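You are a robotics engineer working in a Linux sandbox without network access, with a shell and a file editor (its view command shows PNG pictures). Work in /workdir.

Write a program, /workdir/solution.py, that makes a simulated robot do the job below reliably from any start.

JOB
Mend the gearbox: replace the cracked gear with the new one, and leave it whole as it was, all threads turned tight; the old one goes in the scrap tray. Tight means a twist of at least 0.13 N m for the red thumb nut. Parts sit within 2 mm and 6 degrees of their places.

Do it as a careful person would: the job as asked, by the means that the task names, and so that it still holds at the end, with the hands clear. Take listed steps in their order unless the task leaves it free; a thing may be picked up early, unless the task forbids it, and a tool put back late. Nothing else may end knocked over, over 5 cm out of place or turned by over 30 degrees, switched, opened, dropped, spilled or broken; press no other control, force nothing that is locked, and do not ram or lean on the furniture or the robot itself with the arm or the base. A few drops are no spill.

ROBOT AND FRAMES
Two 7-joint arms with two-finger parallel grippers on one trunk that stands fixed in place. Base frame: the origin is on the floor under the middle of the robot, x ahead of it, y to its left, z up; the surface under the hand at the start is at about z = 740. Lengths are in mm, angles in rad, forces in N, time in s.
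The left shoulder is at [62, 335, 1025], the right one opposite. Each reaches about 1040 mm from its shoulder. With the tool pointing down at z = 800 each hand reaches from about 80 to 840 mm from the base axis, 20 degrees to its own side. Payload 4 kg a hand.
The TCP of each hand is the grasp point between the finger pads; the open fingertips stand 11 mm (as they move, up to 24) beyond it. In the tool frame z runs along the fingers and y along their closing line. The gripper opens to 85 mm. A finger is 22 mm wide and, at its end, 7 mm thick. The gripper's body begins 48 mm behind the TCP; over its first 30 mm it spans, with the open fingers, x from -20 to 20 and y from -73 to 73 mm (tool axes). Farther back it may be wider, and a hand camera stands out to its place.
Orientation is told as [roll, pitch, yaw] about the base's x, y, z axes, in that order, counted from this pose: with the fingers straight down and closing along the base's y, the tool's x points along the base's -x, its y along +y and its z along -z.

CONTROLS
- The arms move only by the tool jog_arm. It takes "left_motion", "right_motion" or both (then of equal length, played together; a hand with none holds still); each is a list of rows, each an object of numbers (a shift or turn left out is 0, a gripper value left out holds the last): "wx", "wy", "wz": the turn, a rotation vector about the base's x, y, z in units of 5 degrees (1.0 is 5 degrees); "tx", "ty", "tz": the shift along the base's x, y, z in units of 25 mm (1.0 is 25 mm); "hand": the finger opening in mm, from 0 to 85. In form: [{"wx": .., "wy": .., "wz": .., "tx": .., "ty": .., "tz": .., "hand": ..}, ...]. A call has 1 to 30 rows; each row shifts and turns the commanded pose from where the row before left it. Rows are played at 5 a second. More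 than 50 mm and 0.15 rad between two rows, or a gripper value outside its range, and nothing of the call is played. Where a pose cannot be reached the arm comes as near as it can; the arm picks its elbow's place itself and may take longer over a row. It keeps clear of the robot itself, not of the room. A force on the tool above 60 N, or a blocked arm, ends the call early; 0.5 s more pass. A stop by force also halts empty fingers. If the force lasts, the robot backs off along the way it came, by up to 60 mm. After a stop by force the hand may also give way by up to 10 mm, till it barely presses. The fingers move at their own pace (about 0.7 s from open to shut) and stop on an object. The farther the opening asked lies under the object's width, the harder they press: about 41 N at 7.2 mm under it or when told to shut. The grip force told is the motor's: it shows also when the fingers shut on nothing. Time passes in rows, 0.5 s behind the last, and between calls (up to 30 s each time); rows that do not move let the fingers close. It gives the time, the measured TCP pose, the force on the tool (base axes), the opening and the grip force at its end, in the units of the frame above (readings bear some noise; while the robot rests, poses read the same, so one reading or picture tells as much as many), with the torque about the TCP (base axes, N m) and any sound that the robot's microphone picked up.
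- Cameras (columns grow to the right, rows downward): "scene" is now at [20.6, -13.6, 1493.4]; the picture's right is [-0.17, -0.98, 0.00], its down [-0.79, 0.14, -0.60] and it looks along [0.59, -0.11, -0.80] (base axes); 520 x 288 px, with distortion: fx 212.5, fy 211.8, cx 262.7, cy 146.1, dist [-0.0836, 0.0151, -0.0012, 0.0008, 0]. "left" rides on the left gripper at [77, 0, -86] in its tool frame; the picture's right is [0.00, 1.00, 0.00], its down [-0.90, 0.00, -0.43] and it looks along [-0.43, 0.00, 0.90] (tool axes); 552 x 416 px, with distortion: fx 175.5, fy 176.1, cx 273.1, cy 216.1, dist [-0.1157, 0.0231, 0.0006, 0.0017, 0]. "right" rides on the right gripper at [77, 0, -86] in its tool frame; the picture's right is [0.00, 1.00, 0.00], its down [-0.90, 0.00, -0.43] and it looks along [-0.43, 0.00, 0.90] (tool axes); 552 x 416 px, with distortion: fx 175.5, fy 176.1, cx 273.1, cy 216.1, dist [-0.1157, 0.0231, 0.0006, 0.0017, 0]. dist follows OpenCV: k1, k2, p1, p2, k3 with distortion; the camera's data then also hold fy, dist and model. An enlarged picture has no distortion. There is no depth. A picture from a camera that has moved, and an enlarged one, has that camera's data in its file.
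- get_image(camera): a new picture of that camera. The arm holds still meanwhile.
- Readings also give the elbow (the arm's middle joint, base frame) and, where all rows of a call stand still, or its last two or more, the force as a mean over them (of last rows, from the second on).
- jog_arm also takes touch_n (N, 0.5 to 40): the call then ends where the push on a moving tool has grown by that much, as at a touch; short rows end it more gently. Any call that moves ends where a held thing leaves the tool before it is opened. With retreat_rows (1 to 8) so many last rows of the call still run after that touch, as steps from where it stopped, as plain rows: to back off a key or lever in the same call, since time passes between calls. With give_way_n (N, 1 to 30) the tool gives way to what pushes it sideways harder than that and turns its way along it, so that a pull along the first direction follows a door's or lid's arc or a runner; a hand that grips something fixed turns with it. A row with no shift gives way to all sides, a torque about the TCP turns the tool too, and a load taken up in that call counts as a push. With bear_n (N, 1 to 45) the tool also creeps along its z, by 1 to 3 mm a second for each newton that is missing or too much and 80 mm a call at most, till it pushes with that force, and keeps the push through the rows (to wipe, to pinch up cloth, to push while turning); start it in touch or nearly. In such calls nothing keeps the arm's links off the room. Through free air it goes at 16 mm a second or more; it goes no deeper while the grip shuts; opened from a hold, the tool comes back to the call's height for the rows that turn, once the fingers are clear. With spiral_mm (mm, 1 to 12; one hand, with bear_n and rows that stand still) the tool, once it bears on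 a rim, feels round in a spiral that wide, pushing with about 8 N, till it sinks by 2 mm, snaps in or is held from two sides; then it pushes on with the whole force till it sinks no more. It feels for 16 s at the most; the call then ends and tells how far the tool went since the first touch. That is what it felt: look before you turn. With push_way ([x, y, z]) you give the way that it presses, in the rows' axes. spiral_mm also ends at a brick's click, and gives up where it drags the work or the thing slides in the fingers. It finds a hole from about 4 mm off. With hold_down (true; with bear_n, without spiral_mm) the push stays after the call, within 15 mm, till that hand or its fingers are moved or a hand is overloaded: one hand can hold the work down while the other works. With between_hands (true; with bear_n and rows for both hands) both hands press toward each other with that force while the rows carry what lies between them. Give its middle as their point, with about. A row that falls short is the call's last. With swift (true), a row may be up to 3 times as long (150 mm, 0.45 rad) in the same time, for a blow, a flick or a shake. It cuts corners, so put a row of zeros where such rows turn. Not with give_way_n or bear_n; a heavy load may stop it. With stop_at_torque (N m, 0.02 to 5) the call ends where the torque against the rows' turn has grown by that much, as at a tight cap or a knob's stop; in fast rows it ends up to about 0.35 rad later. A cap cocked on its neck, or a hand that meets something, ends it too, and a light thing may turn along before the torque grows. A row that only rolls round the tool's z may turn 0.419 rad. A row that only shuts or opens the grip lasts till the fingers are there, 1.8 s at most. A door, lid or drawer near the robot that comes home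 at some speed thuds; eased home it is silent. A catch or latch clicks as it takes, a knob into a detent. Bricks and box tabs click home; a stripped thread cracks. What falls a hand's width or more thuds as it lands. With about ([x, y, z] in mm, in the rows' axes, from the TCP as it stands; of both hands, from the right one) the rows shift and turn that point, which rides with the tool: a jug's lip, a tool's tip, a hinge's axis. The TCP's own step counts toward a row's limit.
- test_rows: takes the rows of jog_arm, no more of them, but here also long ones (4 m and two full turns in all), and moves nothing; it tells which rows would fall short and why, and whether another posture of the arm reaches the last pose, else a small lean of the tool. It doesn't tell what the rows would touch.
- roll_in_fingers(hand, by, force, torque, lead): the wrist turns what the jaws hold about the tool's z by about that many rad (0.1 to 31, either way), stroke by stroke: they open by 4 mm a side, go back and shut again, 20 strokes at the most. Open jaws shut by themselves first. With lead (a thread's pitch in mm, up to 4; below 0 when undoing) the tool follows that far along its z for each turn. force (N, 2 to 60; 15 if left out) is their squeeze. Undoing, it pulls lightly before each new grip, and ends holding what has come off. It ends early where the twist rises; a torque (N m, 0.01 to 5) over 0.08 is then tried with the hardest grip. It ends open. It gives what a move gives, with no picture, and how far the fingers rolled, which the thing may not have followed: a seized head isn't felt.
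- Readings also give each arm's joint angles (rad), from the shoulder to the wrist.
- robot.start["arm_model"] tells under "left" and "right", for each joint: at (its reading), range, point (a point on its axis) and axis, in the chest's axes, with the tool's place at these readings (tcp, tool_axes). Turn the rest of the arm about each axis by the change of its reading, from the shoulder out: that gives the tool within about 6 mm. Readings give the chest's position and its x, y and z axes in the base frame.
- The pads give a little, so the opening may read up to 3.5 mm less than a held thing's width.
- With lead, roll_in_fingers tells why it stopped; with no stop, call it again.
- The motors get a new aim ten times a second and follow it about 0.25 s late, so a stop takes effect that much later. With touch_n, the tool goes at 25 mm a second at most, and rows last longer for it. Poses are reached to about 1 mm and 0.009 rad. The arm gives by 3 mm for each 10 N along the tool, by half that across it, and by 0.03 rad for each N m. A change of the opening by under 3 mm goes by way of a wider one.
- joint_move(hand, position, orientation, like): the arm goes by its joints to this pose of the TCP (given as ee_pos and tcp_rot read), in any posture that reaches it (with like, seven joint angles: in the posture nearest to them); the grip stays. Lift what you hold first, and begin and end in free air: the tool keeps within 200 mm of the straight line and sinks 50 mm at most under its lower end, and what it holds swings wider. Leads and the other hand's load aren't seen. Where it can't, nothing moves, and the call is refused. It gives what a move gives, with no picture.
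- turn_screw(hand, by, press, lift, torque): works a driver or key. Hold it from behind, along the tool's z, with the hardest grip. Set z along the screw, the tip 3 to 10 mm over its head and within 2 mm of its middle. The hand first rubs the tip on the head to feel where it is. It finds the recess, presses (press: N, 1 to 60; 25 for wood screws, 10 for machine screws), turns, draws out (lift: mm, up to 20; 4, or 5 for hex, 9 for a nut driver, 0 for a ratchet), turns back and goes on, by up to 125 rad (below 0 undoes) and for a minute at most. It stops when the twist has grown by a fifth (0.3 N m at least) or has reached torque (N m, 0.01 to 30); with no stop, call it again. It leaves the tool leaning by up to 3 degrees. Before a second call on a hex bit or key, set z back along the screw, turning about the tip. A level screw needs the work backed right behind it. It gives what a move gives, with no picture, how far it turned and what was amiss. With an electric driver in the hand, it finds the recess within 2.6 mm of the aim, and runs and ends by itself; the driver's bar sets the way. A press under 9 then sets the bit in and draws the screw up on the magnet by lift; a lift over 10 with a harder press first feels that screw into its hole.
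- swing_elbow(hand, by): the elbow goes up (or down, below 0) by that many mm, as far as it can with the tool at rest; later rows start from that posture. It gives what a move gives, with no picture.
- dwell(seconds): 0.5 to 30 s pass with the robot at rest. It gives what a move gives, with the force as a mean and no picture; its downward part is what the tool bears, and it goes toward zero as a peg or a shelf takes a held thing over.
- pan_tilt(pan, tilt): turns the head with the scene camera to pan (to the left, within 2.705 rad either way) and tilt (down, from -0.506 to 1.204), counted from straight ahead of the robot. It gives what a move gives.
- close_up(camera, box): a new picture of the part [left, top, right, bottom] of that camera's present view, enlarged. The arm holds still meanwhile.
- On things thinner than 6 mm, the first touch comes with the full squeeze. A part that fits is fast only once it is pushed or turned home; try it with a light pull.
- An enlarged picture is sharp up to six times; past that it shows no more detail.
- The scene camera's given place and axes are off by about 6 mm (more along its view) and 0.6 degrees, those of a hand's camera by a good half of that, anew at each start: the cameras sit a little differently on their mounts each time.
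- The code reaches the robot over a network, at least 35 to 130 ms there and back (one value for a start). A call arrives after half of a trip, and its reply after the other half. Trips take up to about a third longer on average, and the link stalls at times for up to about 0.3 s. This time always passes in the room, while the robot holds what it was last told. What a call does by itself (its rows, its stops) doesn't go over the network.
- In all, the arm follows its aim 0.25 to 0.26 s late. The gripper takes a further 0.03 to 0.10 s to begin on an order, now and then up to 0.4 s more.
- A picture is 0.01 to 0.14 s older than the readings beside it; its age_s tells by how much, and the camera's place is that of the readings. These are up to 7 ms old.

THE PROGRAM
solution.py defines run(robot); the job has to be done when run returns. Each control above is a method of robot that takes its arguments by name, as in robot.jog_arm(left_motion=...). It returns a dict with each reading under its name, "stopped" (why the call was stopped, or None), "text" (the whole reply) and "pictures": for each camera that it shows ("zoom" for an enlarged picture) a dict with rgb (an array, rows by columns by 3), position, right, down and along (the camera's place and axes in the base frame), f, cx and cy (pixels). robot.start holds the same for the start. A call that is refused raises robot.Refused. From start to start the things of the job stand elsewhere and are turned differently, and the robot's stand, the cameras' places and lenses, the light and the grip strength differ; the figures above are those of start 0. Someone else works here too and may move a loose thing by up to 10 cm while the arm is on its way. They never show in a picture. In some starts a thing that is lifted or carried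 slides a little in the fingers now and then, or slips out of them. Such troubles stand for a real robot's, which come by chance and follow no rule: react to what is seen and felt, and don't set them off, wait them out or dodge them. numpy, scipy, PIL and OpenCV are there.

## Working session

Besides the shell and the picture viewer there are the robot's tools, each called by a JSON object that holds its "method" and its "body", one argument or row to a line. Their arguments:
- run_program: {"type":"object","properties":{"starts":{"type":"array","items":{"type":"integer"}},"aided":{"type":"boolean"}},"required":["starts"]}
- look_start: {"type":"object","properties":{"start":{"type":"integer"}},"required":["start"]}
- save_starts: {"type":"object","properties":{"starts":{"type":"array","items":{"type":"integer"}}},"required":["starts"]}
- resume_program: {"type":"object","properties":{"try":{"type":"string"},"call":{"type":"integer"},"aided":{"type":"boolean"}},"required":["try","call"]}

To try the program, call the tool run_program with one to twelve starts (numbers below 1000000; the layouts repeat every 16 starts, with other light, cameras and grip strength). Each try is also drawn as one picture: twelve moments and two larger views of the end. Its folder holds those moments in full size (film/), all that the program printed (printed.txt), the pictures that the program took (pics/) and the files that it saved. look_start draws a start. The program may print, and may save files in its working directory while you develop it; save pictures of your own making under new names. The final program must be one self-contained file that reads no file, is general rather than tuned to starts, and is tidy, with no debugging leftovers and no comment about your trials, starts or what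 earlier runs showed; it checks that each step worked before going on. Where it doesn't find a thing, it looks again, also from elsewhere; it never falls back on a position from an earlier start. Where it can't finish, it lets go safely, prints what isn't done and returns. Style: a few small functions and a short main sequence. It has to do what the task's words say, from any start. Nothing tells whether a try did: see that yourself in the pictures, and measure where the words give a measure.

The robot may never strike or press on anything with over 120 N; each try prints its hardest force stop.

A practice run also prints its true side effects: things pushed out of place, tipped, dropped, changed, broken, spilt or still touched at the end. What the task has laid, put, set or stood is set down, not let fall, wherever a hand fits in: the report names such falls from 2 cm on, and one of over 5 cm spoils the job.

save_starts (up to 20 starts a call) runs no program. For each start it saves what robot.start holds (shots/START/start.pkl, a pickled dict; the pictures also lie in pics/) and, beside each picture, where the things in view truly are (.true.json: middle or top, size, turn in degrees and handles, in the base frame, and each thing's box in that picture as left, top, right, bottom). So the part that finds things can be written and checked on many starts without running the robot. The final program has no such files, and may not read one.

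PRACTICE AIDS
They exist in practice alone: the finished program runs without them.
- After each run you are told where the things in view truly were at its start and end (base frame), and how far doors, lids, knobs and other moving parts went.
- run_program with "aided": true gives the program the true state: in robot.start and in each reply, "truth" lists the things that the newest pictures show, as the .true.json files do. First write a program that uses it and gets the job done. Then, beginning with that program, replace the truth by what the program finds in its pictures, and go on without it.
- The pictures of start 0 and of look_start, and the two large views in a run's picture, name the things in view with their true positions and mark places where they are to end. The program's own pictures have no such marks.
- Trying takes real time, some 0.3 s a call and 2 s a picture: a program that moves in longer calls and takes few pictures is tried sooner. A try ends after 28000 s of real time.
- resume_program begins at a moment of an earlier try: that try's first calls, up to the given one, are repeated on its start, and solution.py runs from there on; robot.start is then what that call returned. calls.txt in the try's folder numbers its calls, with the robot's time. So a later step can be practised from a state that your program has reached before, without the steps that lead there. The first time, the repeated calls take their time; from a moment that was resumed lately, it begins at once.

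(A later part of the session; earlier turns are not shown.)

```bash
cd /workdir && cat main.py
```

```text
"""Mend the gearbox: strip it, scrap the cracked gear, fit the new one and build it up again.

The right arm does the work and its hand camera does the seeing. Lengths are in mm, angles in rad.
A part's place is the middle of its underside. The hand's yaw is 0 with its fingers closing along y;
its lean turns it about that closing line, with the wrist going away from the camera.
"""
from collections import namedtuple
from dataclasses import dataclass
from itertools import permutations

import cv2
import numpy as np
from scipy.optimize import least_squares
from scipy.spatial import cKDTree
from scipy.spatial.transform import Rotation

UP = np.array([0.0, 0.0, 1.0])

# The robot.
SHOULDER = np.array([62.0, -335.0, 1025.0])
WRIST, FINGERTIP, CAMERA = 309.0, 24.3, 77.0    # from the TCP
FOLDED_ARM = 256.0                              # the wrist comes no nearer to the shoulder
ELBOW_UP = [0.2, 0.2, 0.0, 1.5, 0.0, 1.45, -1.8]
ACROSS = np.pi / 2                              # the yaw at which the fingers close along x
LEFT_REST = np.array([380.0, 420.0, 1120.0])

# The bench, and heights over it.
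BENCH = np.array([450.0, -100.0, 740.0])
LOOKOUTS = [(430, -70, 1060), (430, -270, 1060), (430, 110, 1060)]
OTHER_LOOKOUTS = [(540, -100, 1090), (340, -100, 1060), (520, -300, 1090)]
TRAVEL, SHAFT_TOP, BAR_TOP, TRAY_FLOOR = 150.0, 88.0, 90.7, 4.0

# The gearbox, along its bar from the middle.
STUD = 102.0
SHAFTS = np.array([-42.6, -4.4, 33.8])

# The thumb nuts.
LOW_YAW, STROKE = 0.55, 2.4
LEAD = STROKE / (2 * np.pi)     # a nut's rise in one stroke
THREAD = 13 * STROKE            # a nut that is home has turned in at least this far
SNUG, TIGHT = 0.15, 0.28        # N m

HUES = {'red': (0, 18), 'yellow': (45, 22), 'green': (130, 35)}

Blob = namedtuple('Blob', 'centre length breadth angle')


class Mishap(Exception):
    """A step did not work."""


@dataclass(eq=False)
class Part:
    name: str
    colour: str
    length: float
    breadth: float
    rim: float                  # height of its outline as seen from above
    height: float
    width: float = 0.0          # between the fingers
    reach: float = 0.0          # height at which the fingertips end
    bore: float = 0.0           # radius
    along: float = 0.0          # its seat, along the bar
    level: float = 0.0          # its seat, over the bench
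    seated: bool = True
    place: np.ndarray = None    # where it was last seen, put or lost
    angle: float = ACROSS


def heading(angle):
    return np.array([np.cos(angle), np.sin(angle), 0.0])


def at_height(point, z):
    return np.array([point[0], point[1], z])


def apart(a, b):
    """Distance as seen from above."""
    return np.linalg.norm(a[:2] - b[:2])


def attitude(yaw, lean=0.0):
    return Rotation.from_euler('ZY', [yaw, lean])


# ---------------------------------------------------------------- seeing

def colour_mask(rgb, colour):
    rgb = np.maximum(rgb, 0) + 3
    hue, saturation, value = cv2.split(cv2.cvtColor(rgb, cv2.COLOR_RGB2HSV))
    if colour in HUES:
        middle, spread = HUES[colour]
        return (np.abs((hue - middle + 180) % 360 - 180) < spread) & (saturation > 0.33)
    blueness = (rgb[..., 2] - rgb[..., 0]) / value
    mat = blueness > 0.3 * np.median(np.append(blueness[blueness > 0.04], 0.2))
    return mat if colour == 'mat' else ~mat & (saturation < 0.33)


def without_specks(mask):
    return cv2.morphologyEx(mask.astype(np.uint8), cv2.MORPH_OPEN, np.ones((3, 3))) > 0


def ring(radius):
    """The brightness slopes around a dark disc."""
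    offsets = np.mgrid[-17:18, -17:18].transpose(1, 2, 0)
    distance = np.linalg.norm(offsets, axis=2, keepdims=True) + 1e-6
    weight = np.exp(-(distance - radius) ** 2 / 2)
    return (offsets / distance * weight / weight.sum()).astype(np.float32)


class View:
    """A picture and its camera, corrected by the shift and turn of the camera on its mount."""

    def __init__(self, picture, mount):
        self.picture = picture
        axes = np.column_stack([picture['right'], picture['down'], picture['along']])
        self.origin = picture['position'] + axes @ mount[:3]
        self.axes = axes @ Rotation.from_rotvec(mount[3:]).as_matrix()

    def project(self, points):
        lens = self.picture
        local = (points - self.origin) @ self.axes
        flat = local[..., :2] / np.maximum(local[..., 2:], 1)
        if 'dist' in lens:
            square = (flat ** 2).sum(-1, keepdims=True)
            flat = flat * (1 + lens['dist'][0] * square + lens['dist'][1] * square ** 2)
        return flat * [lens['f'], lens.get('fy', lens['f'])] + [lens['cx'], lens['cy']]

    def plan(self, centre, half, step):
        """The colours on a level square around centre, and the points that they belong to."""
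        ticks = np.arange(-half, half, step)
        points = np.dstack(np.meshgrid(ticks, ticks, 0.0, indexing='ij')) + centre
        pixels = self.project(points).astype(np.float32)
        return cv2.remap(self.picture['rgb'].astype(np.float32), pixels, None, cv2.INTER_CUBIC), points

    def blobs(self, colour, centre, half, step):
        """The patches of one colour on that square."""
        rgb, points = self.plan(centre, half, step)
        mask = without_specks(colour_mask(rgb, colour)).astype(np.uint8)
        found = []
        for outline in cv2.findContours(mask, cv2.RETR_LIST, cv2.CHAIN_APPROX_NONE)[0]:
            outline = outline[:, 0, ::-1].astype(np.float32) * np.float32(step)
            if cv2.contourArea(outline, oriented=True) > 20:
                moments, (_, sides, degrees) = cv2.moments(outline), cv2.minAreaRect(outline)
                middle = points[0, 0] + np.array([moments['m10'], moments['m01'], 0]) / moments['m00']
                angle = np.radians(degrees + 90 * (sides[1] > sides[0]))
                found.append(Blob(middle, max(sides) + step, min(sides) + step, angle))
        return found

    def circles(self, centre, half, radius, tint=(1, 1, 1)):
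        """The middles of the dark discs of about that radius on that square, the clearest first."""
        step = radius / 12
        rgb, points = self.plan(centre, half + 19 * step, step)
        slope = np.dstack(np.gradient(cv2.GaussianBlur(rgb @ np.float32(tint), (0, 0), 1)))
        slope /= cv2.dilate(np.linalg.norm(slope, axis=2), np.ones((7, 7)))[..., None] + 1
        score = np.max([cv2.matchTemplate(slope, ring(size), cv2.TM_CCORR) for size in (10, 11, 12, 13, 14.3)], 0)
        peaks = (score == cv2.dilate(score, np.ones((25, 25)))) & (score > 0.42)
        found = []
        for i, j in sorted(np.argwhere(peaks[2:-2, 2:-2]), key=lambda peak: -score[tuple(peak + 2)]):
            weight = np.maximum(score[i:i + 5, j:j + 5, None] - 0.85 * score[i + 2, j + 2], 0)
            found.append((points[i + 17:i + 22, j + 17:j + 22] * weight).sum((0, 1)) / weight.sum())
        return found


def spot_gearbox(view):
    """Two red nuts with the green and the yellow gear between them: their middle and direction."""
    def centres(colour, height, least, most):
        blobs = view.blobs(colour, BENCH + height * UP, 480, 1.5)
        return [blob.centre for blob in blobs if least < blob.length < most]

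    gears = [centres('green', 63, 20, 75), centres('yellow', 53, 15, 75)]
    for first, second in permutations(centres('red', 98, 14, 42), 2):
        middle, axis = (first + second) / 2, (second - first) / apart(first, second)
        if abs(apart(first, second) - 2 * STUD) < 20 and all(
                any(apart(gear, middle + along * axis) < 35 for gear in seen) for seen, along in zip(gears, SHAFTS)):
            return middle, axis
    return None


def shaft_holes(view, middle, axis):
    """The bar's three inner holes, in the order of the axis."""
    span = SHAFTS[2] - SHAFTS[0]
    for first, second, third in permutations(view.circles(middle, 66, 3.45)[:12], 3):
        if apart(first + third, 2 * second) < 3 and apart((third - first) / span, axis) < 0.25:
            return np.array([first, second, third])
    return None


def solve_mount(sightings, middle, axis):
    """The camera's error on its mount and the middle hole, from the holes' pixels in several pictures."""
    def misses(guess):
        mount, holes = guess[:6], guess[6:9] + np.outer([-1, 0, 1], guess[9:])
        offsets = [(View(picture, mount).project(holes) - pixels).ravel() for picture, pixels in sightings]
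        return np.concatenate(offsets + [mount[:3] / 10, mount[3:] / 0.02])

    guess = np.concatenate([np.zeros(6), middle, axis * (SHAFTS[1] - SHAFTS[0])])
    best = least_squares(misses, guess, loss='soft_l1', f_scale=0.5, x_scale='jac')
    if len(sightings) < 5 or np.median(np.abs(best.fun)) > 1:
        raise Mishap('the views of the bar do not agree')
    return best.x[:6], best.x[6:9]


def spot_bar(view, middle):
    """The loose bar, by its five holes; their uneven spacing tells its ends apart."""
    holes = view.circles(middle, 150, 3.45)[:16]
    for first, last in permutations(holes, 2):
        centre, axis = (first + last) / 2, (last - first) / apart(first, last)
        if abs(apart(first, last) - 2 * STUD) < 5 and sum(
                any(apart(hole, centre + along * axis) < 2 for hole in holes) for along in SHAFTS) >= 2:
            return centre, np.arctan2(axis[1], axis[0])
    return None


def is_cracked(view, centre):
    """The worn gear has a dark ring inside its teeth."""
    rgb, points = view.plan(centre, 23, 0.3)
    distance = np.linalg.norm(points - centre, axis=2)
    groove, face = (np.median(rgb[np.abs(distance - radius) < 0.4, 0]) for radius in (21, 19))
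    return groove < 0.8 * face


# ---------------------------------------------------------------- moving

def row(shift=(0, 0, 0), turn=(0, 0, 0)):
    values = [*np.divide(shift, 25), *np.degrees(turn) / 5]
    return {key: float(value) for key, value in zip(('tx', 'ty', 'tz', 'wx', 'wy', 'wz'), values) if value}


def spin(angle, step=0.41):
    count = int(np.ceil(abs(angle) / step))
    return [row(turn=angle / count * UP) for _ in range(count)]


def tcp_for(part, place, yaw, lean=0.0):
    """Where the TCP is while the hand holds a part that stands at that place."""
    fingertip = place + (part.reach + 11 * abs(np.sin(lean))) * UP
    return fingertip + FINGERTIP * attitude(yaw, lean).apply(UP)


class Hand:
    """The right hand and its camera. Every move checks that the hand's load is still in it."""

    def __init__(self, robot):
        self.robot, self.reading = robot, robot.start
        self.mount = np.zeros(6)
        self.load = None
        self.first_pose = self.position, self.rotation

    @property
    def position(self):
        return np.array(self.reading['right_ee_pos'])

    @property
    def rotation(self):
        return Rotation.from_euler('xyz', self.reading['right_tcp_rot'])

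    @property
    def yaw(self):
        """Counted on past half a turn, as the wrist is wound."""
        yaw, wound = self.rotation.as_euler('ZYX')[0], self.reading['right_joint angles'][6] + np.pi
        return yaw + 2 * np.pi * round((wound - yaw) / (2 * np.pi))

    @property
    def lean(self):
        return self.rotation.as_euler('ZYX')[1]

    def holds(self, part):
        return abs(self.reading['right_grip_width'] - part.width) < 3 and self.reading['right_finger_force'] > 10

    def play(self, rows, **options):
        """Runs the rows and tells whether something stopped them."""
        for first in range(0, len(rows), 30):
            self.reading = self.robot.jog_arm(right_motion=rows[first:first + 30], **options)
            if self.load and not self.holds(self.load):
                part, self.load = self.load, None
                part.place = at_height(self.position, part.place[2])
                raise Mishap(f'the {part.name} slipped out of the fingers')
            if self.reading['stopped']:
                return True
        return False

    def go(self, position, yaw=None, lean=None, step=40, **options):
        """Spins to that yaw, then goes straight to that position. Tells whether something stopped it."""
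        yaw = self.yaw if yaw is None else yaw
        lean = self.lean if lean is None else lean
        swing = yaw - self.yaw if abs(yaw - self.yaw) > 0.1 else 0.0
        turn = (attitude(yaw, lean) * (Rotation.from_rotvec(swing * UP) * self.rotation).inv()).as_rotvec()
        shift = position - self.position
        count = int(max(np.linalg.norm(shift) / step, np.linalg.norm(turn) / 0.12)) + 1
        rows = spin(swing, 0.41 if abs(self.lean) < 0.02 else 0.14) + [row(shift / count, turn / count)] * count
        return self.play(rows + [{}], **options)

    def settle(self, position, yaw, lean=0.0):
        """Goes there and works off what the arm falls short by."""
        for _ in range(4):
            self.go(position, yaw, lean)
            if np.abs(self.position - position).max() < 0.35 and abs(self.yaw - yaw) < 0.005:
                return
        if np.linalg.norm(self.position - position) > 2:
            raise Mishap('the hand does not get to its place')

    def lower(self, position, step=5, **pose):
        """Feels its way down to that position. Gives the height at which it touched something, over it."""
        touched = self.go(position, step=step, touch_n=4, **pose)
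        return max(self.position[2] - position[2], 0.01) if touched else 0.0

    def grip(self, opening):
        self.load = None
        self.play([{'hand': float(opening)}, {}, {}])

    def look(self, centre, half):
        """An enlarged picture of the level square around centre."""
        first_position, first_rotation = self.first_pose
        edge = centre + half * np.array([heading(angle) for angle in np.arange(12) * np.pi / 6])
        as_at_first = first_position + (first_rotation * self.rotation.inv()).apply(edge - self.position)
        whole = self.robot.start['pictures']['right']
        pixels = View(whole, self.mount).project(as_at_first)
        box = np.clip([pixels.min(0) - 3, pixels.max(0) + 3], 0, whole['rgb'].shape[1::-1])
        reply = self.robot.close_up(camera='right', box=box.astype(int).ravel().tolist())
        return View(reply['pictures']['zoom'], self.mount)

    def survey(self, lookouts):
        """Wide pictures of the bench from high up."""
        views = []
        for lookout in lookouts:
            self.go(np.array(lookout), ACROSS, 0.0)
            views.append(View(self.robot.get_image(camera='right')['pictures']['right'], self.mount))
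        return views


def take_up_posture(hand):
    """Puts the left hand aside and gives the right arm a raised elbow and an unwound wrist."""
    shift = LEFT_REST - hand.reading['left_ee_pos']
    count = int(np.linalg.norm(shift) / 40) + 1
    hand.robot.jog_arm(left_motion=[row(shift[2] / 4 * UP)] * 4 + [row(at_height(shift, 0) / count)] * count)
    middle = np.array([440.0, -240.0, 1090.0])
    hand.go(middle)
    hand.reading = hand.robot.joint_move(hand='right', position=middle.tolist(), orientation=[0, 0, ACROSS],
< truncated lines 341-403 >
...lf.calibrate(at_height(middle + SHAFTS[1] * axis, BENCH[2] + BAR_TOP), axis)
        self.origin, self.yaw = hole - SHAFTS[1] * axis - BAR_TOP * UP, np.arctan2(axis[1], axis[0])
        first, second = (self.nut_top(nut) for nut in self.nuts)
        if abs(apart(first, second) - 2 * STUD) > 2:
            raise Mishap('the nuts are not where the bar puts them')
        self.origin = at_height((first + second) / 2, self.origin[2])
        self.yaw = np.arctan2(*(second - first)[1::-1])
        self.map_bench([View(view.picture, self.hand.mount) for view in views])

    def calibrate(self, middle, axis):
        """Looks at the bar's holes from all round, to learn how the camera sits. Gives the middle hole."""
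        sightings = []
        for yaw, lean, aside, distance in ((ACROSS, 0, 50, 170), (ACROSS, 0, 70, 85), (ACROSS, 0.4, 40, 80),
                                           (ACROSS, -0.4, 40, 80), (ACROSS, 0, 10, 70), (0.5, 0, 70, 75),
                                           (0.5, 0, 40, 150), (2.8, 0, 40, 150), (2.8, 0, 60, 70)):
            self.hand.go(middle + attitude(yaw, lean).apply([aside, 0, distance]), yaw, lean)
            view = self.hand.look(middle, 58 if sightings else 75)
            holes = shaft_holes(view, middle, axis)
            if holes is not None:
                sightings.append((view.picture, view.project(holes)))
                middle = holes[1] if len(sightings) == 1 else middle
        self.hand.mount, hole = solve_mount(sightings, middle, axis)
        return hole

    def nut_top(self, nut):
        top = self.seat(nut) + nut.height * UP
        self.hand.go(self.over(top + 60 * heading(ACROSS)), ACROSS, 0.0)
        circles = self.hand.look(top, 25).circles(top, 10, 9.8, tint=(-1, 1, 0))
        if not circles:
            raise Mishap('a thumb nut is not on its stud')
        return circles[0]

    def map_bench(self, views):
        """Notes where the mat is free, what stands tall on it or around it, and where the loose things lie."""
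        plans = [view.plan(self.origin, 520, 4) for view in views]
        points = plans[0][1][..., :2]
        taken = without_specks(~np.any([colour_mask(rgb, 'mat') for rgb, _ in plans], 0))
        tall = without_specks(np.all([colour_mask(rgb, 'grey') for rgb, _ in plans], 0))
        self.mat, self.tall, self.taken = cKDTree(points[~taken]), cKDTree(points[tall]), points[taken]
        for part in self.parts:
            part.place = self.seat(part) if part.seated else self.origin
        for part in (self.new, self.tray):
            part.place = next(iter(self.candidates(part, views)), part.place)

    def candidates(self, part, views):
        """Places on the mat where the wide views show something like that part, the likeliest first."""
        blobs = [blob for view in views for blob in view.blobs(part.colour, self.origin + part.rim * UP, 500, 1.2)
                 if 0.7 * part.length - 4 < blob.length < 1.2 * part.length + 16
                 and blob.breadth < 1.2 * part.breadth + 16
                 and self.mat.query(blob.centre[:2])[0] < part.breadth / 2 + 12
                 and self.tall.query(blob.centre[:2])[0] > 5]
        places = []
        for blob in sorted(blobs, key=lambda blob: abs(blob.breadth - part.breadth)):
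            if all(apart(blob.centre, place) > 20 for place in places):
                places.append(blob.centre - part.rim * UP)
        return places[:5]

    def locate(self, part):
        """Finds a loose part: where it was, else wherever a look over the bench shows its like."""
        if self.close_in(part, part.place):
            return
        for lookouts in (LOOKOUTS, OTHER_LOOKOUTS):
            if any(self.close_in(part, guess) for guess in self.candidates(part, self.hand.survey(lookouts))):
                return
        raise Mishap(f'the {part.name} is not in sight')

    def close_in(self, part, guess):
        """Brings the camera straight over the part, if that lies near the guess, and notes its place."""
        for _ in range(4):
            top = at_height(guess, self.origin[2] + part.rim)
            seen = self.sight_bar(top) if part is self.bar else self.sight(part, top)
            if seen is None:
                return False
            guess = seen - part.rim * UP
            if apart(seen, top) < 8:
                part.place = guess
                return True
        return False

    def sight(self, part, top):
        self.hand.go(self.over(top + CAMERA * heading(ACROSS)), ACROSS, 0.0)
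        half = part.length / 2 + 50
        view = self.hand.look(top, half)
        for blob in sorted(view.blobs(part.colour, top, half, 0.3), key=lambda blob: apart(blob.centre, top)):
            slack = 1.5 + 0.06 * part.length + apart(blob.centre, top) * 0.25
            if abs(blob.length - part.length) < slack and abs(blob.breadth - part.breadth) < slack and (
                    part not in (self.new, self.cracked) or is_cracked(view, blob.centre) == (part is self.cracked)):
                return blob.centre
        return None

    def sight_bar(self, top):
        self.hand.go(self.over(top + 45 * heading(ACROSS)) + 40 * UP, ACROSS, 0.0)
        centre, angle = spot_bar(self.hand.look(top, 150), top) or (None, None)
        if centre is not None:
            self.bar.angle = angle
        return centre

    # Planning

    def outline(self, part):
        angles = np.arange(24) * np.pi / 12
        points = np.column_stack([part.length * np.cos(angles), part.breadth * np.sin(angles), 0 * angles]) / 2
        return attitude(self.yaw).apply(np.vstack([points, [0, 0, 0]]))[:, :2]

    def free_spot(self, part):
        """A place on the mat near the part's seat with room for it and for the hand."""
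        others = [self.outline(other) + other.place[:2] for other in self.parts if other is not part]
        spots = self.origin + np.mgrid[-240:0:10, -360:360:10, 0:1].reshape(3, -1).T
        spots = spots[(np.abs((spots - self.origin) @ heading(self.yaw + ACROSS)) > 98)
                      & (self.tall.query((spots - CAMERA * heading(self.yaw))[:, :2])[0] > 50)
                      & (np.hypot(*(spots - SHOULDER).T[:2]) > 290)]
        room = cKDTree(np.vstack([self.taken, *others])).query(spots[:, None, :2] + self.outline(part))[0].min(1)
        if not np.any(room > 15):
            raise Mishap(f'there is no room for the {part.name}')
        spots = spots[room >= min(room.max(), 32)]
        return spots[np.linalg.norm(spots - self.seat(part), axis=1).argmin()]

    def posture(self, part, place, yaws):
        """The yaw and lean in which the hand reaches that place and has the most room there."""
        def cost(pose):
            tcp, turn = tcp_for(part, place, *pose), attitude(*pose)
            cramp = max(FOLDED_ARM - np.linalg.norm(tcp + WRIST * turn.apply(UP) - SHOULDER), 0)
            corners = tcp + turn.apply([[0, -65, 60], [0, 65, 60], [-CAMERA, 0, 86]])
            crowding = np.maximum(25 - self.tall.query(corners[:, :2])[0], 0).sum()
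            return 20 * cramp + crowding + 200 * abs(pose[1]) + 5 * abs(pose[0] - ACROSS)

        return min(((yaw, lean) for yaw in yaws for lean in np.arange(0, 0.4, 0.06)), key=cost)

    # Handling

    def grasp(self, part):
        """Takes the part from its seat or from wherever it lies, and lifts it."""
        hand = self.hand
        if part.seated:
            place, yaw, lean = self.seat(part), self.yaw, 0.0
            hand.go(self.over(place), yaw, lean)
        else:
            self.locate(part)
            yaws = [part.angle] if part is self.bar else ACROSS + np.arange(-1.2, 0.5, 0.2)
            place = part.place
            yaw, lean = self.posture(part, place, yaws)
            if hand.go(self.over(tcp_for(part, place, yaw, lean)), yaw, lean, touch_n=6):
                raise Mishap(f'the way to the {part.name} is blocked')
        tcp = tcp_for(part, place, yaw, lean)
        hand.grip(part.width + 14)
        short = hand.lower(tcp, yaw=yaw, lean=lean)
        if short < (11 if part.seated else 6):
            hand.settle(tcp + (short + 2 if short else 0) * UP, yaw, lean)
            hand.grip(0)
        if not hand.holds(part):
            part.seated = False
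            raise Mishap(f'the fingers missed the {part.name}')
        if part.seated and part in self.nuts:
            self.unscrew(part)
        hand.load = part
        self.rise()
        part.seated = False

    def set_down(self, part, place, yaw, lean):
        hand, tcp = self.hand, tcp_for(part, place, yaw, lean)
        self.rise()
        hand.go(self.over(tcp), yaw, lean)
        short = hand.lower(tcp + 12 * UP, yaw=yaw, lean=lean)
        short = short + 12 if short else hand.lower(tcp - 6 * UP, step=3, yaw=yaw, lean=lean) - 6
        if short > 12:
            self.taken = np.vstack([self.taken, self.outline(part) + place[:2]])
            raise Mishap(f'something is in the way of the {part.name}')
        hand.grip(part.width + 14)
        part.place, part.seated = place, False
        self.rise()

    def park(self, part):
        lean = self.hand.lean if abs(self.hand.lean) > 0.04 else 0.0
        self.set_down(part, self.free_spot(part), self.hand.yaw if lean else self.yaw, lean)

    def sits_true(self, part):
        """Whether the held part's bore is still on the hand's axis."""
        bore = self.hand.position - (FINGERTIP + part.reach - part.height) * UP
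        if part is self.bar:
            bore = bore + SHAFTS[1] * heading(self.hand.yaw)
        return any(apart(circle, bore) < 2 for circle in self.hand.look(bore, 18).circles(bore, 10, part.bore)[:1])

    def slide_on(self, part):
        """Lowers the held part onto its seat, feeling for the shaft and rocking it till its teeth mesh."""
        hand, tcp = self.hand, tcp_for(part, self.seat(part), self.yaw)
        rock = 0.015 if part is self.bar else 0.3
        hand.settle(tcp + (SHAFT_TOP - part.level + (15 if part is self.bar else 5)) * UP, self.yaw)
        for angle in (rock, -2 * rock, 2 * rock, -2 * rock, rock, None):
            hand.lower(at_height(hand.position, tcp[2] - 4), step=3)
            gap = hand.position[2] - tcp[2]
            if abs(gap) < 1.5:
                return
            if angle is None or gap < 0:
                break
            if gap > SHAFT_TOP - part.level - 3:
                hand.play([{}] * 3, bear_n=6, spiral_mm=3)
            else:
                hand.play(spin(angle, 0.03), bear_n=4)
        raise Mishap(f'the {part.name} does not go down to its seat')

    def regrip(self, nut, yaw, turned):
        """Opens, swings round to that yaw, and gives the rows that grip the nut squarely again."""
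        hand = self.hand
        hand.play([{'hand': 29.0}] + spin(yaw - hand.yaw))
        tcp = tcp_for(nut, self.seat(nut), yaw) + turned / (2 * np.pi) * UP
        level = (attitude(hand.yaw) * hand.rotation.inv()).as_rotvec()
        return [row(0.8 * (tcp - hand.position), 0.5 * level), {'hand': 0.0}]

    def unscrew(self, nut):
        """Turns the nut up, stroke by stroke, till it follows a light pull."""
        hand = self.hand
        for stroke in range(24):
            hand.play(self.regrip(nut, LOW_YAW, stroke * STROKE) + spin(STROKE) + [row(4 * UP), {}, {}])
            if not hand.holds(nut):
                break
            force = hand.reading.get('right_mean force', hand.reading['right_contact_force'])
            if force[2] > -2 and not hand.go(hand.position + 8 * UP, step=3, touch_n=8):
                return
            hand.play([row(-4 * UP)])
        raise Mishap('the thumb nut does not come off')

    def screw_on(self, nut):
        """Sets the held nut on its stud, turns it down till it is snug, and tightens it."""
        hand, tcp = self.hand, tcp_for(nut, self.seat(nut), self.yaw)
        hand.settle(tcp + 14 * UP, LOW_YAW + STROKE)
        hand.lower(tcp + 1 * UP, step=3)
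        start = hand.position[2] - tcp[2]
        if not 2 < start < 9:
            raise Mishap('the thumb nut does not meet its stud')
        rows, turned, stops = [], 0.0, 0
        for _ in range(26):
            stops = stops + 1 if hand.play(rows + spin(-STROKE) + [{}], stop_at_torque=SNUG) else 0
            hand.load, nut.seated = None, True
            turned += LOW_YAW + STROKE - hand.yaw
            if not hand.holds(nut) or stops >= (1 if turned > THREAD else 2):
                break
            rows = self.regrip(nut, LOW_YAW + STROKE, max(2 * np.pi * start - turned, 0))
        if not stops or turned < THREAD:
            raise Mishap('the thumb nut does not run down its thread')
        hand.play(self.regrip(nut, 2.0, 0))
        for _ in range(3):
            hand.reading = hand.robot.roll_in_fingers(hand='right', by=2.0, lead=1.0, force=30, torque=TIGHT)
            if 'rose to the torque asked for' in hand.reading['text']:
                return
        raise Mishap('the thumb nut does not get tight')

    # Steps

    def take_off(self, part):
        self.grasp(part)
        self.park(part)

    def scrap(self, gear):
        self.grasp(gear)
        if abs(self.hand.lean) > 0.04:
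            raise Mishap(f'the {gear.name} needs a fresh grip')
        self.locate(self.tray)
        floor = self.tray.place + TRAY_FLOOR * UP
        self.set_down(gear, floor, *self.posture(gear, floor, ACROSS + np.arange(-1.2, 0.5, 0.2)))
        self.locate(gear)
        self.locate(self.tray)
        if apart(gear.place, self.tray.place) > 40:
            raise Mishap(f'the {gear.name} is not in the tray')

    def put_on(self, part):
        self.grasp(part)
        if abs(self.hand.lean) > 0.04:
            raise Mishap(f'the {part.name} needs a fresh grip')
        self.hand.go(self.over(self.seat(part)), self.yaw, 0.0)
        if not self.sits_true(part):
            raise Mishap(f'the {part.name} has shifted in the fingers')
        part.seated = True
        if part in self.nuts:
            self.screw_on(part)
        else:
            self.slide_on(part)
        self.hand.grip(part.width + 12)
        part.place = self.seat(part)
        self.rise()


def run(robot):
    job = Job(robot)
    steps = [(job.find_gearbox,)]
    steps += [(job.take_off, part) for part in (*job.nuts, job.bar, job.sleeve, job.green)]
    steps += [(job.scrap, job.cracked)]
    steps += [(job.put_on, part) for part in (job.new, job.green, job.sleeve, job.bar, *job.nuts)]
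    try:
        take_up_posture(job.hand)
        while steps:
            job.attempt(*steps[0])
            steps.pop(0)
        print('The gearbox is mended and the cracked gear lies in the scrap tray.')
    except (Mishap, robot.Refused) as reason:
        print(f'Stopped: {reason}. Not done:')
        for step, *parts in steps:
            print(' ', step.__name__.replace('_', ' '), *(part.name for part in parts))
        job.free_hand()
    job.hand.go(np.array(LOOKOUTS[0]), ACROSS, 0.0)
```

```bash
cd /workdir && cat dev_tail.py build.sh pm.py t8.py; ls; ls runs | tail -40
```

```text
# ---- development only
import pickle as _pk, builtins as _b, sys as _sys, time as _time, traceback as _tb
_LOG=open('log.txt','w',buffering=1)
def _log(*a): _b.print(*a,file=_LOG)
def print(*a): _log('PRINT',*a); _b.print(*a)
class _Spy:
    def __init__(s,robot): s.r=robot; s.start=robot.start; s.Refused=robot.Refused; s.n=0; s.c=0; s.last=robot.start
    def __getattr__(s,name):
        def call(**k):
            f=_sys._getframe(1); st=[]
            while f and f.f_code.co_name!='_run':
                if f.f_code.co_name not in('play','attempt','run','<genexpr>'): st.append(f.f_code.co_name)
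                if f.f_code.co_name in('take_off','put_on','scrap'): st[-1]=st[-1]+':'+(f.f_locals.get('part') or f.f_locals.get('gear')).name.split()[0]
                f=f.f_back
            st='>'.join(st[::-1])
            r=getattr(s.r,name)(**k); s.c+=1
            if name in('close_up','get_image'):
                s.n+=1; fn='%03d_%s.pkl'%(s.n,st.replace('>','-').replace(':','_'))
                _pk.dump(dict(pic=list(r['pictures'].values())[0],truth=r.get('truth'),mount=_JOB[0].hand.mount,origin=_JOB[0].origin,yaw=_JOB[0].yaw,r={a:v for a,v in s.last.items() if a not in('pictures','truth','arm_model')}),open(fn,'wb'))
                _log(s.c,'PIC',fn,k.get('box'))
            else:
                s.last=r; h='right'
                known=('ee_pos','tcp_rot','contact_force','mean force','moment','grip_width','finger_force','joint angles','elbow','chest','head pan','t:','joints allow')
                extra=[l[:130].replace('the force on the tool changed by as much as was asked; the commanded pose now','touch') for l in r['text'].split('\n') if not any(x in l[:32] for x in known)]
                _log(s.c,st,r['t'],r[h+'_ee_pos'],r[h+'_tcp_rot'],'F',r.get(h+'_mean force',r[h+'_contact_force']),'w',r[h+'_grip_width'],r[h+'_finger_force'],'j7',r[h+'_joint angles'][6],'el',np.round(r[h+'_elbow']).astype(int).tolist(),extra or '')
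            return r
        return call
_JOB=[]
_init=Job.__init__
def _i(s,robot): _JOB.append(s); _init(s,robot)
Job.__init__=_i
def _wrap(cls,name,after):
    f=getattr(cls,name)
    def g(s,*a,**k):
        r=f(s,*a,**k); _log('  #',name,after(s,r,*a)); return r
    g.__name__=name; setattr(cls,name,g)
_wrap(Job,'find_gearbox',lambda s,r:(s.origin.round(2).tolist(),round(s.yaw,4),s.hand.mount.round(4).tolist(),s.new.place.round().tolist(),s.tray.place.round().tolist()))
_wrap(Job,'close_in',lambda s,r,p,g:(p.name,r,p.place.round(1).tolist(),round(p.angle,3)))
_wrap(Job,'posture',lambda s,r,*a:np.round(r,2).tolist())
_wrap(Job,'free_spot',lambda s,r,p:(p.name,(r-s.origin).round().tolist()))
_wrap(Job,'sits_true',lambda s,r,p:(p.name,r))
_main=run
def _run(robot):
    try: _main(_Spy(robot))
    except Exception: _log(_tb.format_exc()); raise
    finally: _log('cpu',_time.process_time())
run=_run
cat main.py dev_tail.py > solution.py
import sys,pickle,glob
from PIL import Image, ImageDraw
out=sys.argv[1]; cols=int(sys.argv[2]); sc=float(sys.argv[3]); fs=sys.argv[4:]
ims=[Image.fromarray(pickle.load(open(f,'rb'))['pic']['rgb']) for f in fs]
ims=[i.resize((int(i.width*sc),int(i.height*sc)),Image.LANCZOS) for i in ims]
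w=max(i.width for i in ims); h=max(i.height for i in ims)
m=Image.new('RGB',(w*cols,h*((len(ims)+cols-1)//cols)))
for k,i in enumerate(ims):
    ImageDraw.Draw(i).text((3,3),'/'.join(fs[k].split('/')[-2:]),fill=(255,255,0))
    m.paste(i,(w*(k%cols),h*(k//cols)))
m.save(out)
import glob,sys
from main import *
from vis import load
np.set_printoptions(precision=2,suppress=True,linewidth=220)
class R: start=load('shots/0/start.pkl')
j=Job(R); P={p.name.split()[0]:p for p in j.parts}
for f in sorted(glob.glob(sys.argv[1])):
    d=load(f); part=P[f.split('put_on_')[1].split('-')[0]]
    bore=np.array(d['r']['right_ee_pos'])-(FINGERTIP+part.reach-part.height)*UP+(part is j.bar)*SHAFTS[1]*heading(d['yaw'])
    print(f[5:40],[(c-bore)[:2] for c in View(d['pic'],d['mount']).circles(bore,10,part.bore)])
all_scene.png
base_exp.py
build.sh
dev_tail.py
exp_full.py
exp_slip.py
m1.png
m2.png
main.py
mont.py
mounts.pkl
ortho.py
pics
pm.py
runs
shots
solution.py
start0
summ.py
t1.py
t2.py
t3.py
t4.py
t5.py
t6.py
t7.py
t8.py
v2.py
vis.py
002_start0
003_start0
004_start0
005_start0
006_start0
007_start0
007_start2
007_start9
008_start0
008_start2
008_start5
008_start9
009_start0
009_start2
009_start9
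010_start0
010_start9
011_start1
011_start10
011_start11
011_start12
011_start13
011_start14
011_start15
011_start3
011_start4
011_start6
011_start7
011_start8
012_start16
012_start20
012_start22
012_start27
```

```bash
cd /workdir && sed -n 338,410p main.py
```

```text
    hand.go(middle)
    hand.reading = hand.robot.joint_move(hand='right', position=middle.tolist(), orientation=[0, 0, ACROSS],
                                         like=ELBOW_UP)


# ---------------------------------------------------------------- the job

class Job:
    """The parts, what is known of the bench, and the steps of the repair."""

    def __init__(self, robot):
        self.hand = Hand(robot)
        self.nuts = [Part('thumb nut', 'red', 20, 20, 12, 12, 18.7, 1.7, 2.7, along, 90) for along in (-STUD, STUD)]
        self.bar = Part('bar', 'grey', 226, 24, 8, 8, 24, 1.2, 3.45, 0, 82)
        self.sleeve = Part('sleeve', 'yellow', 12, 12, 19, 19, 12, 3.2, 4, SHAFTS[1], 63)
        self.green = Part('green gear', 'green', 55, 55, 8, 27, 20, 10.2, 3.3, SHAFTS[0], 55)
        self.cracked = Part('cracked gear', 'yellow', 55, 55, 8, 18, 27, 9.2, 3.3, SHAFTS[1], 45)
        self.new = Part('new gear', 'yellow', 55, 55, 8, 18, 27, 9.2, 3.3, SHAFTS[1], 45, seated=False)
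        self.tray = Part('scrap tray', 'red', 120, 120, 28, 28, seated=False)
        self.parts = [*self.nuts, self.bar, self.sleeve, self.green, self.cracked, self.new, self.tray]
        self.origin, self.yaw = BENCH, ACROSS   # the gearbox's middle on the bench, and its direction
        self.mat = self.tall = self.taken = None

    def seat(self, part):
        return self.origin + part.along * heading(self.yaw) + part.level * UP

    def over(self, point):
        return at_height(point, self.origin[2] + TRAVEL)

    def rise(self):
        if self.hand.position[2] < self.over(self.origin)[2] - 3:
            self.hand.go(self.over(self.hand.position), step=15)

    def attempt(self, step, *parts):
        """Does a step; after a mishap it frees the hand and begins the step anew."""
        for tries_left in range(5, -1, -1):
            try:
                return step(*parts)
            except Mishap as mishap:
                print(f'{mishap}')
                self.free_hand()
                if not tries_left:
                    raise

    def free_hand(self):
        for _ in range(3):
            try:
                if not self.hand.load:
                    self.hand.grip(np.clip(self.hand.reading['right_grip_width'] + 12, 30, 85))
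                    return self.rise()
                self.park(self.hand.load)
            except Mishap as mishap:
                print(f'{mishap}')

    # Finding things

    def find_gearbox(self):
        views = self.hand.survey(LOOKOUTS)
        found = next(filter(None, map(spot_gearbox, views)), None)
        if not found:
            found = next(filter(None, map(spot_gearbox, self.hand.survey(OTHER_LOOKOUTS))), None)
        if not found:
            raise Mishap('the gearbox is not in sight')
        middle, axis = found
        hole = self.calibrate(at_height(middle + SHAFTS[1] * axis, BENCH[2] + BAR_TOP), axis)
        self.origin, self.yaw = hole - SHAFTS[1] * axis - BAR_TOP * UP, np.arctan2(axis[1], axis[0])
        first, second = (self.nut_top(nut) for nut in self.nuts)
        if abs(apart(first, second) - 2 * STUD) > 2:
            raise Mishap('the nuts are not where the bar puts them')
        self.origin = at_height((first + second) / 2, self.origin[2])
        self.yaw = np.arctan2(*(second - first)[1::-1])
        self.map_bench([View(view.picture, self.hand.mount) for view in views])
```

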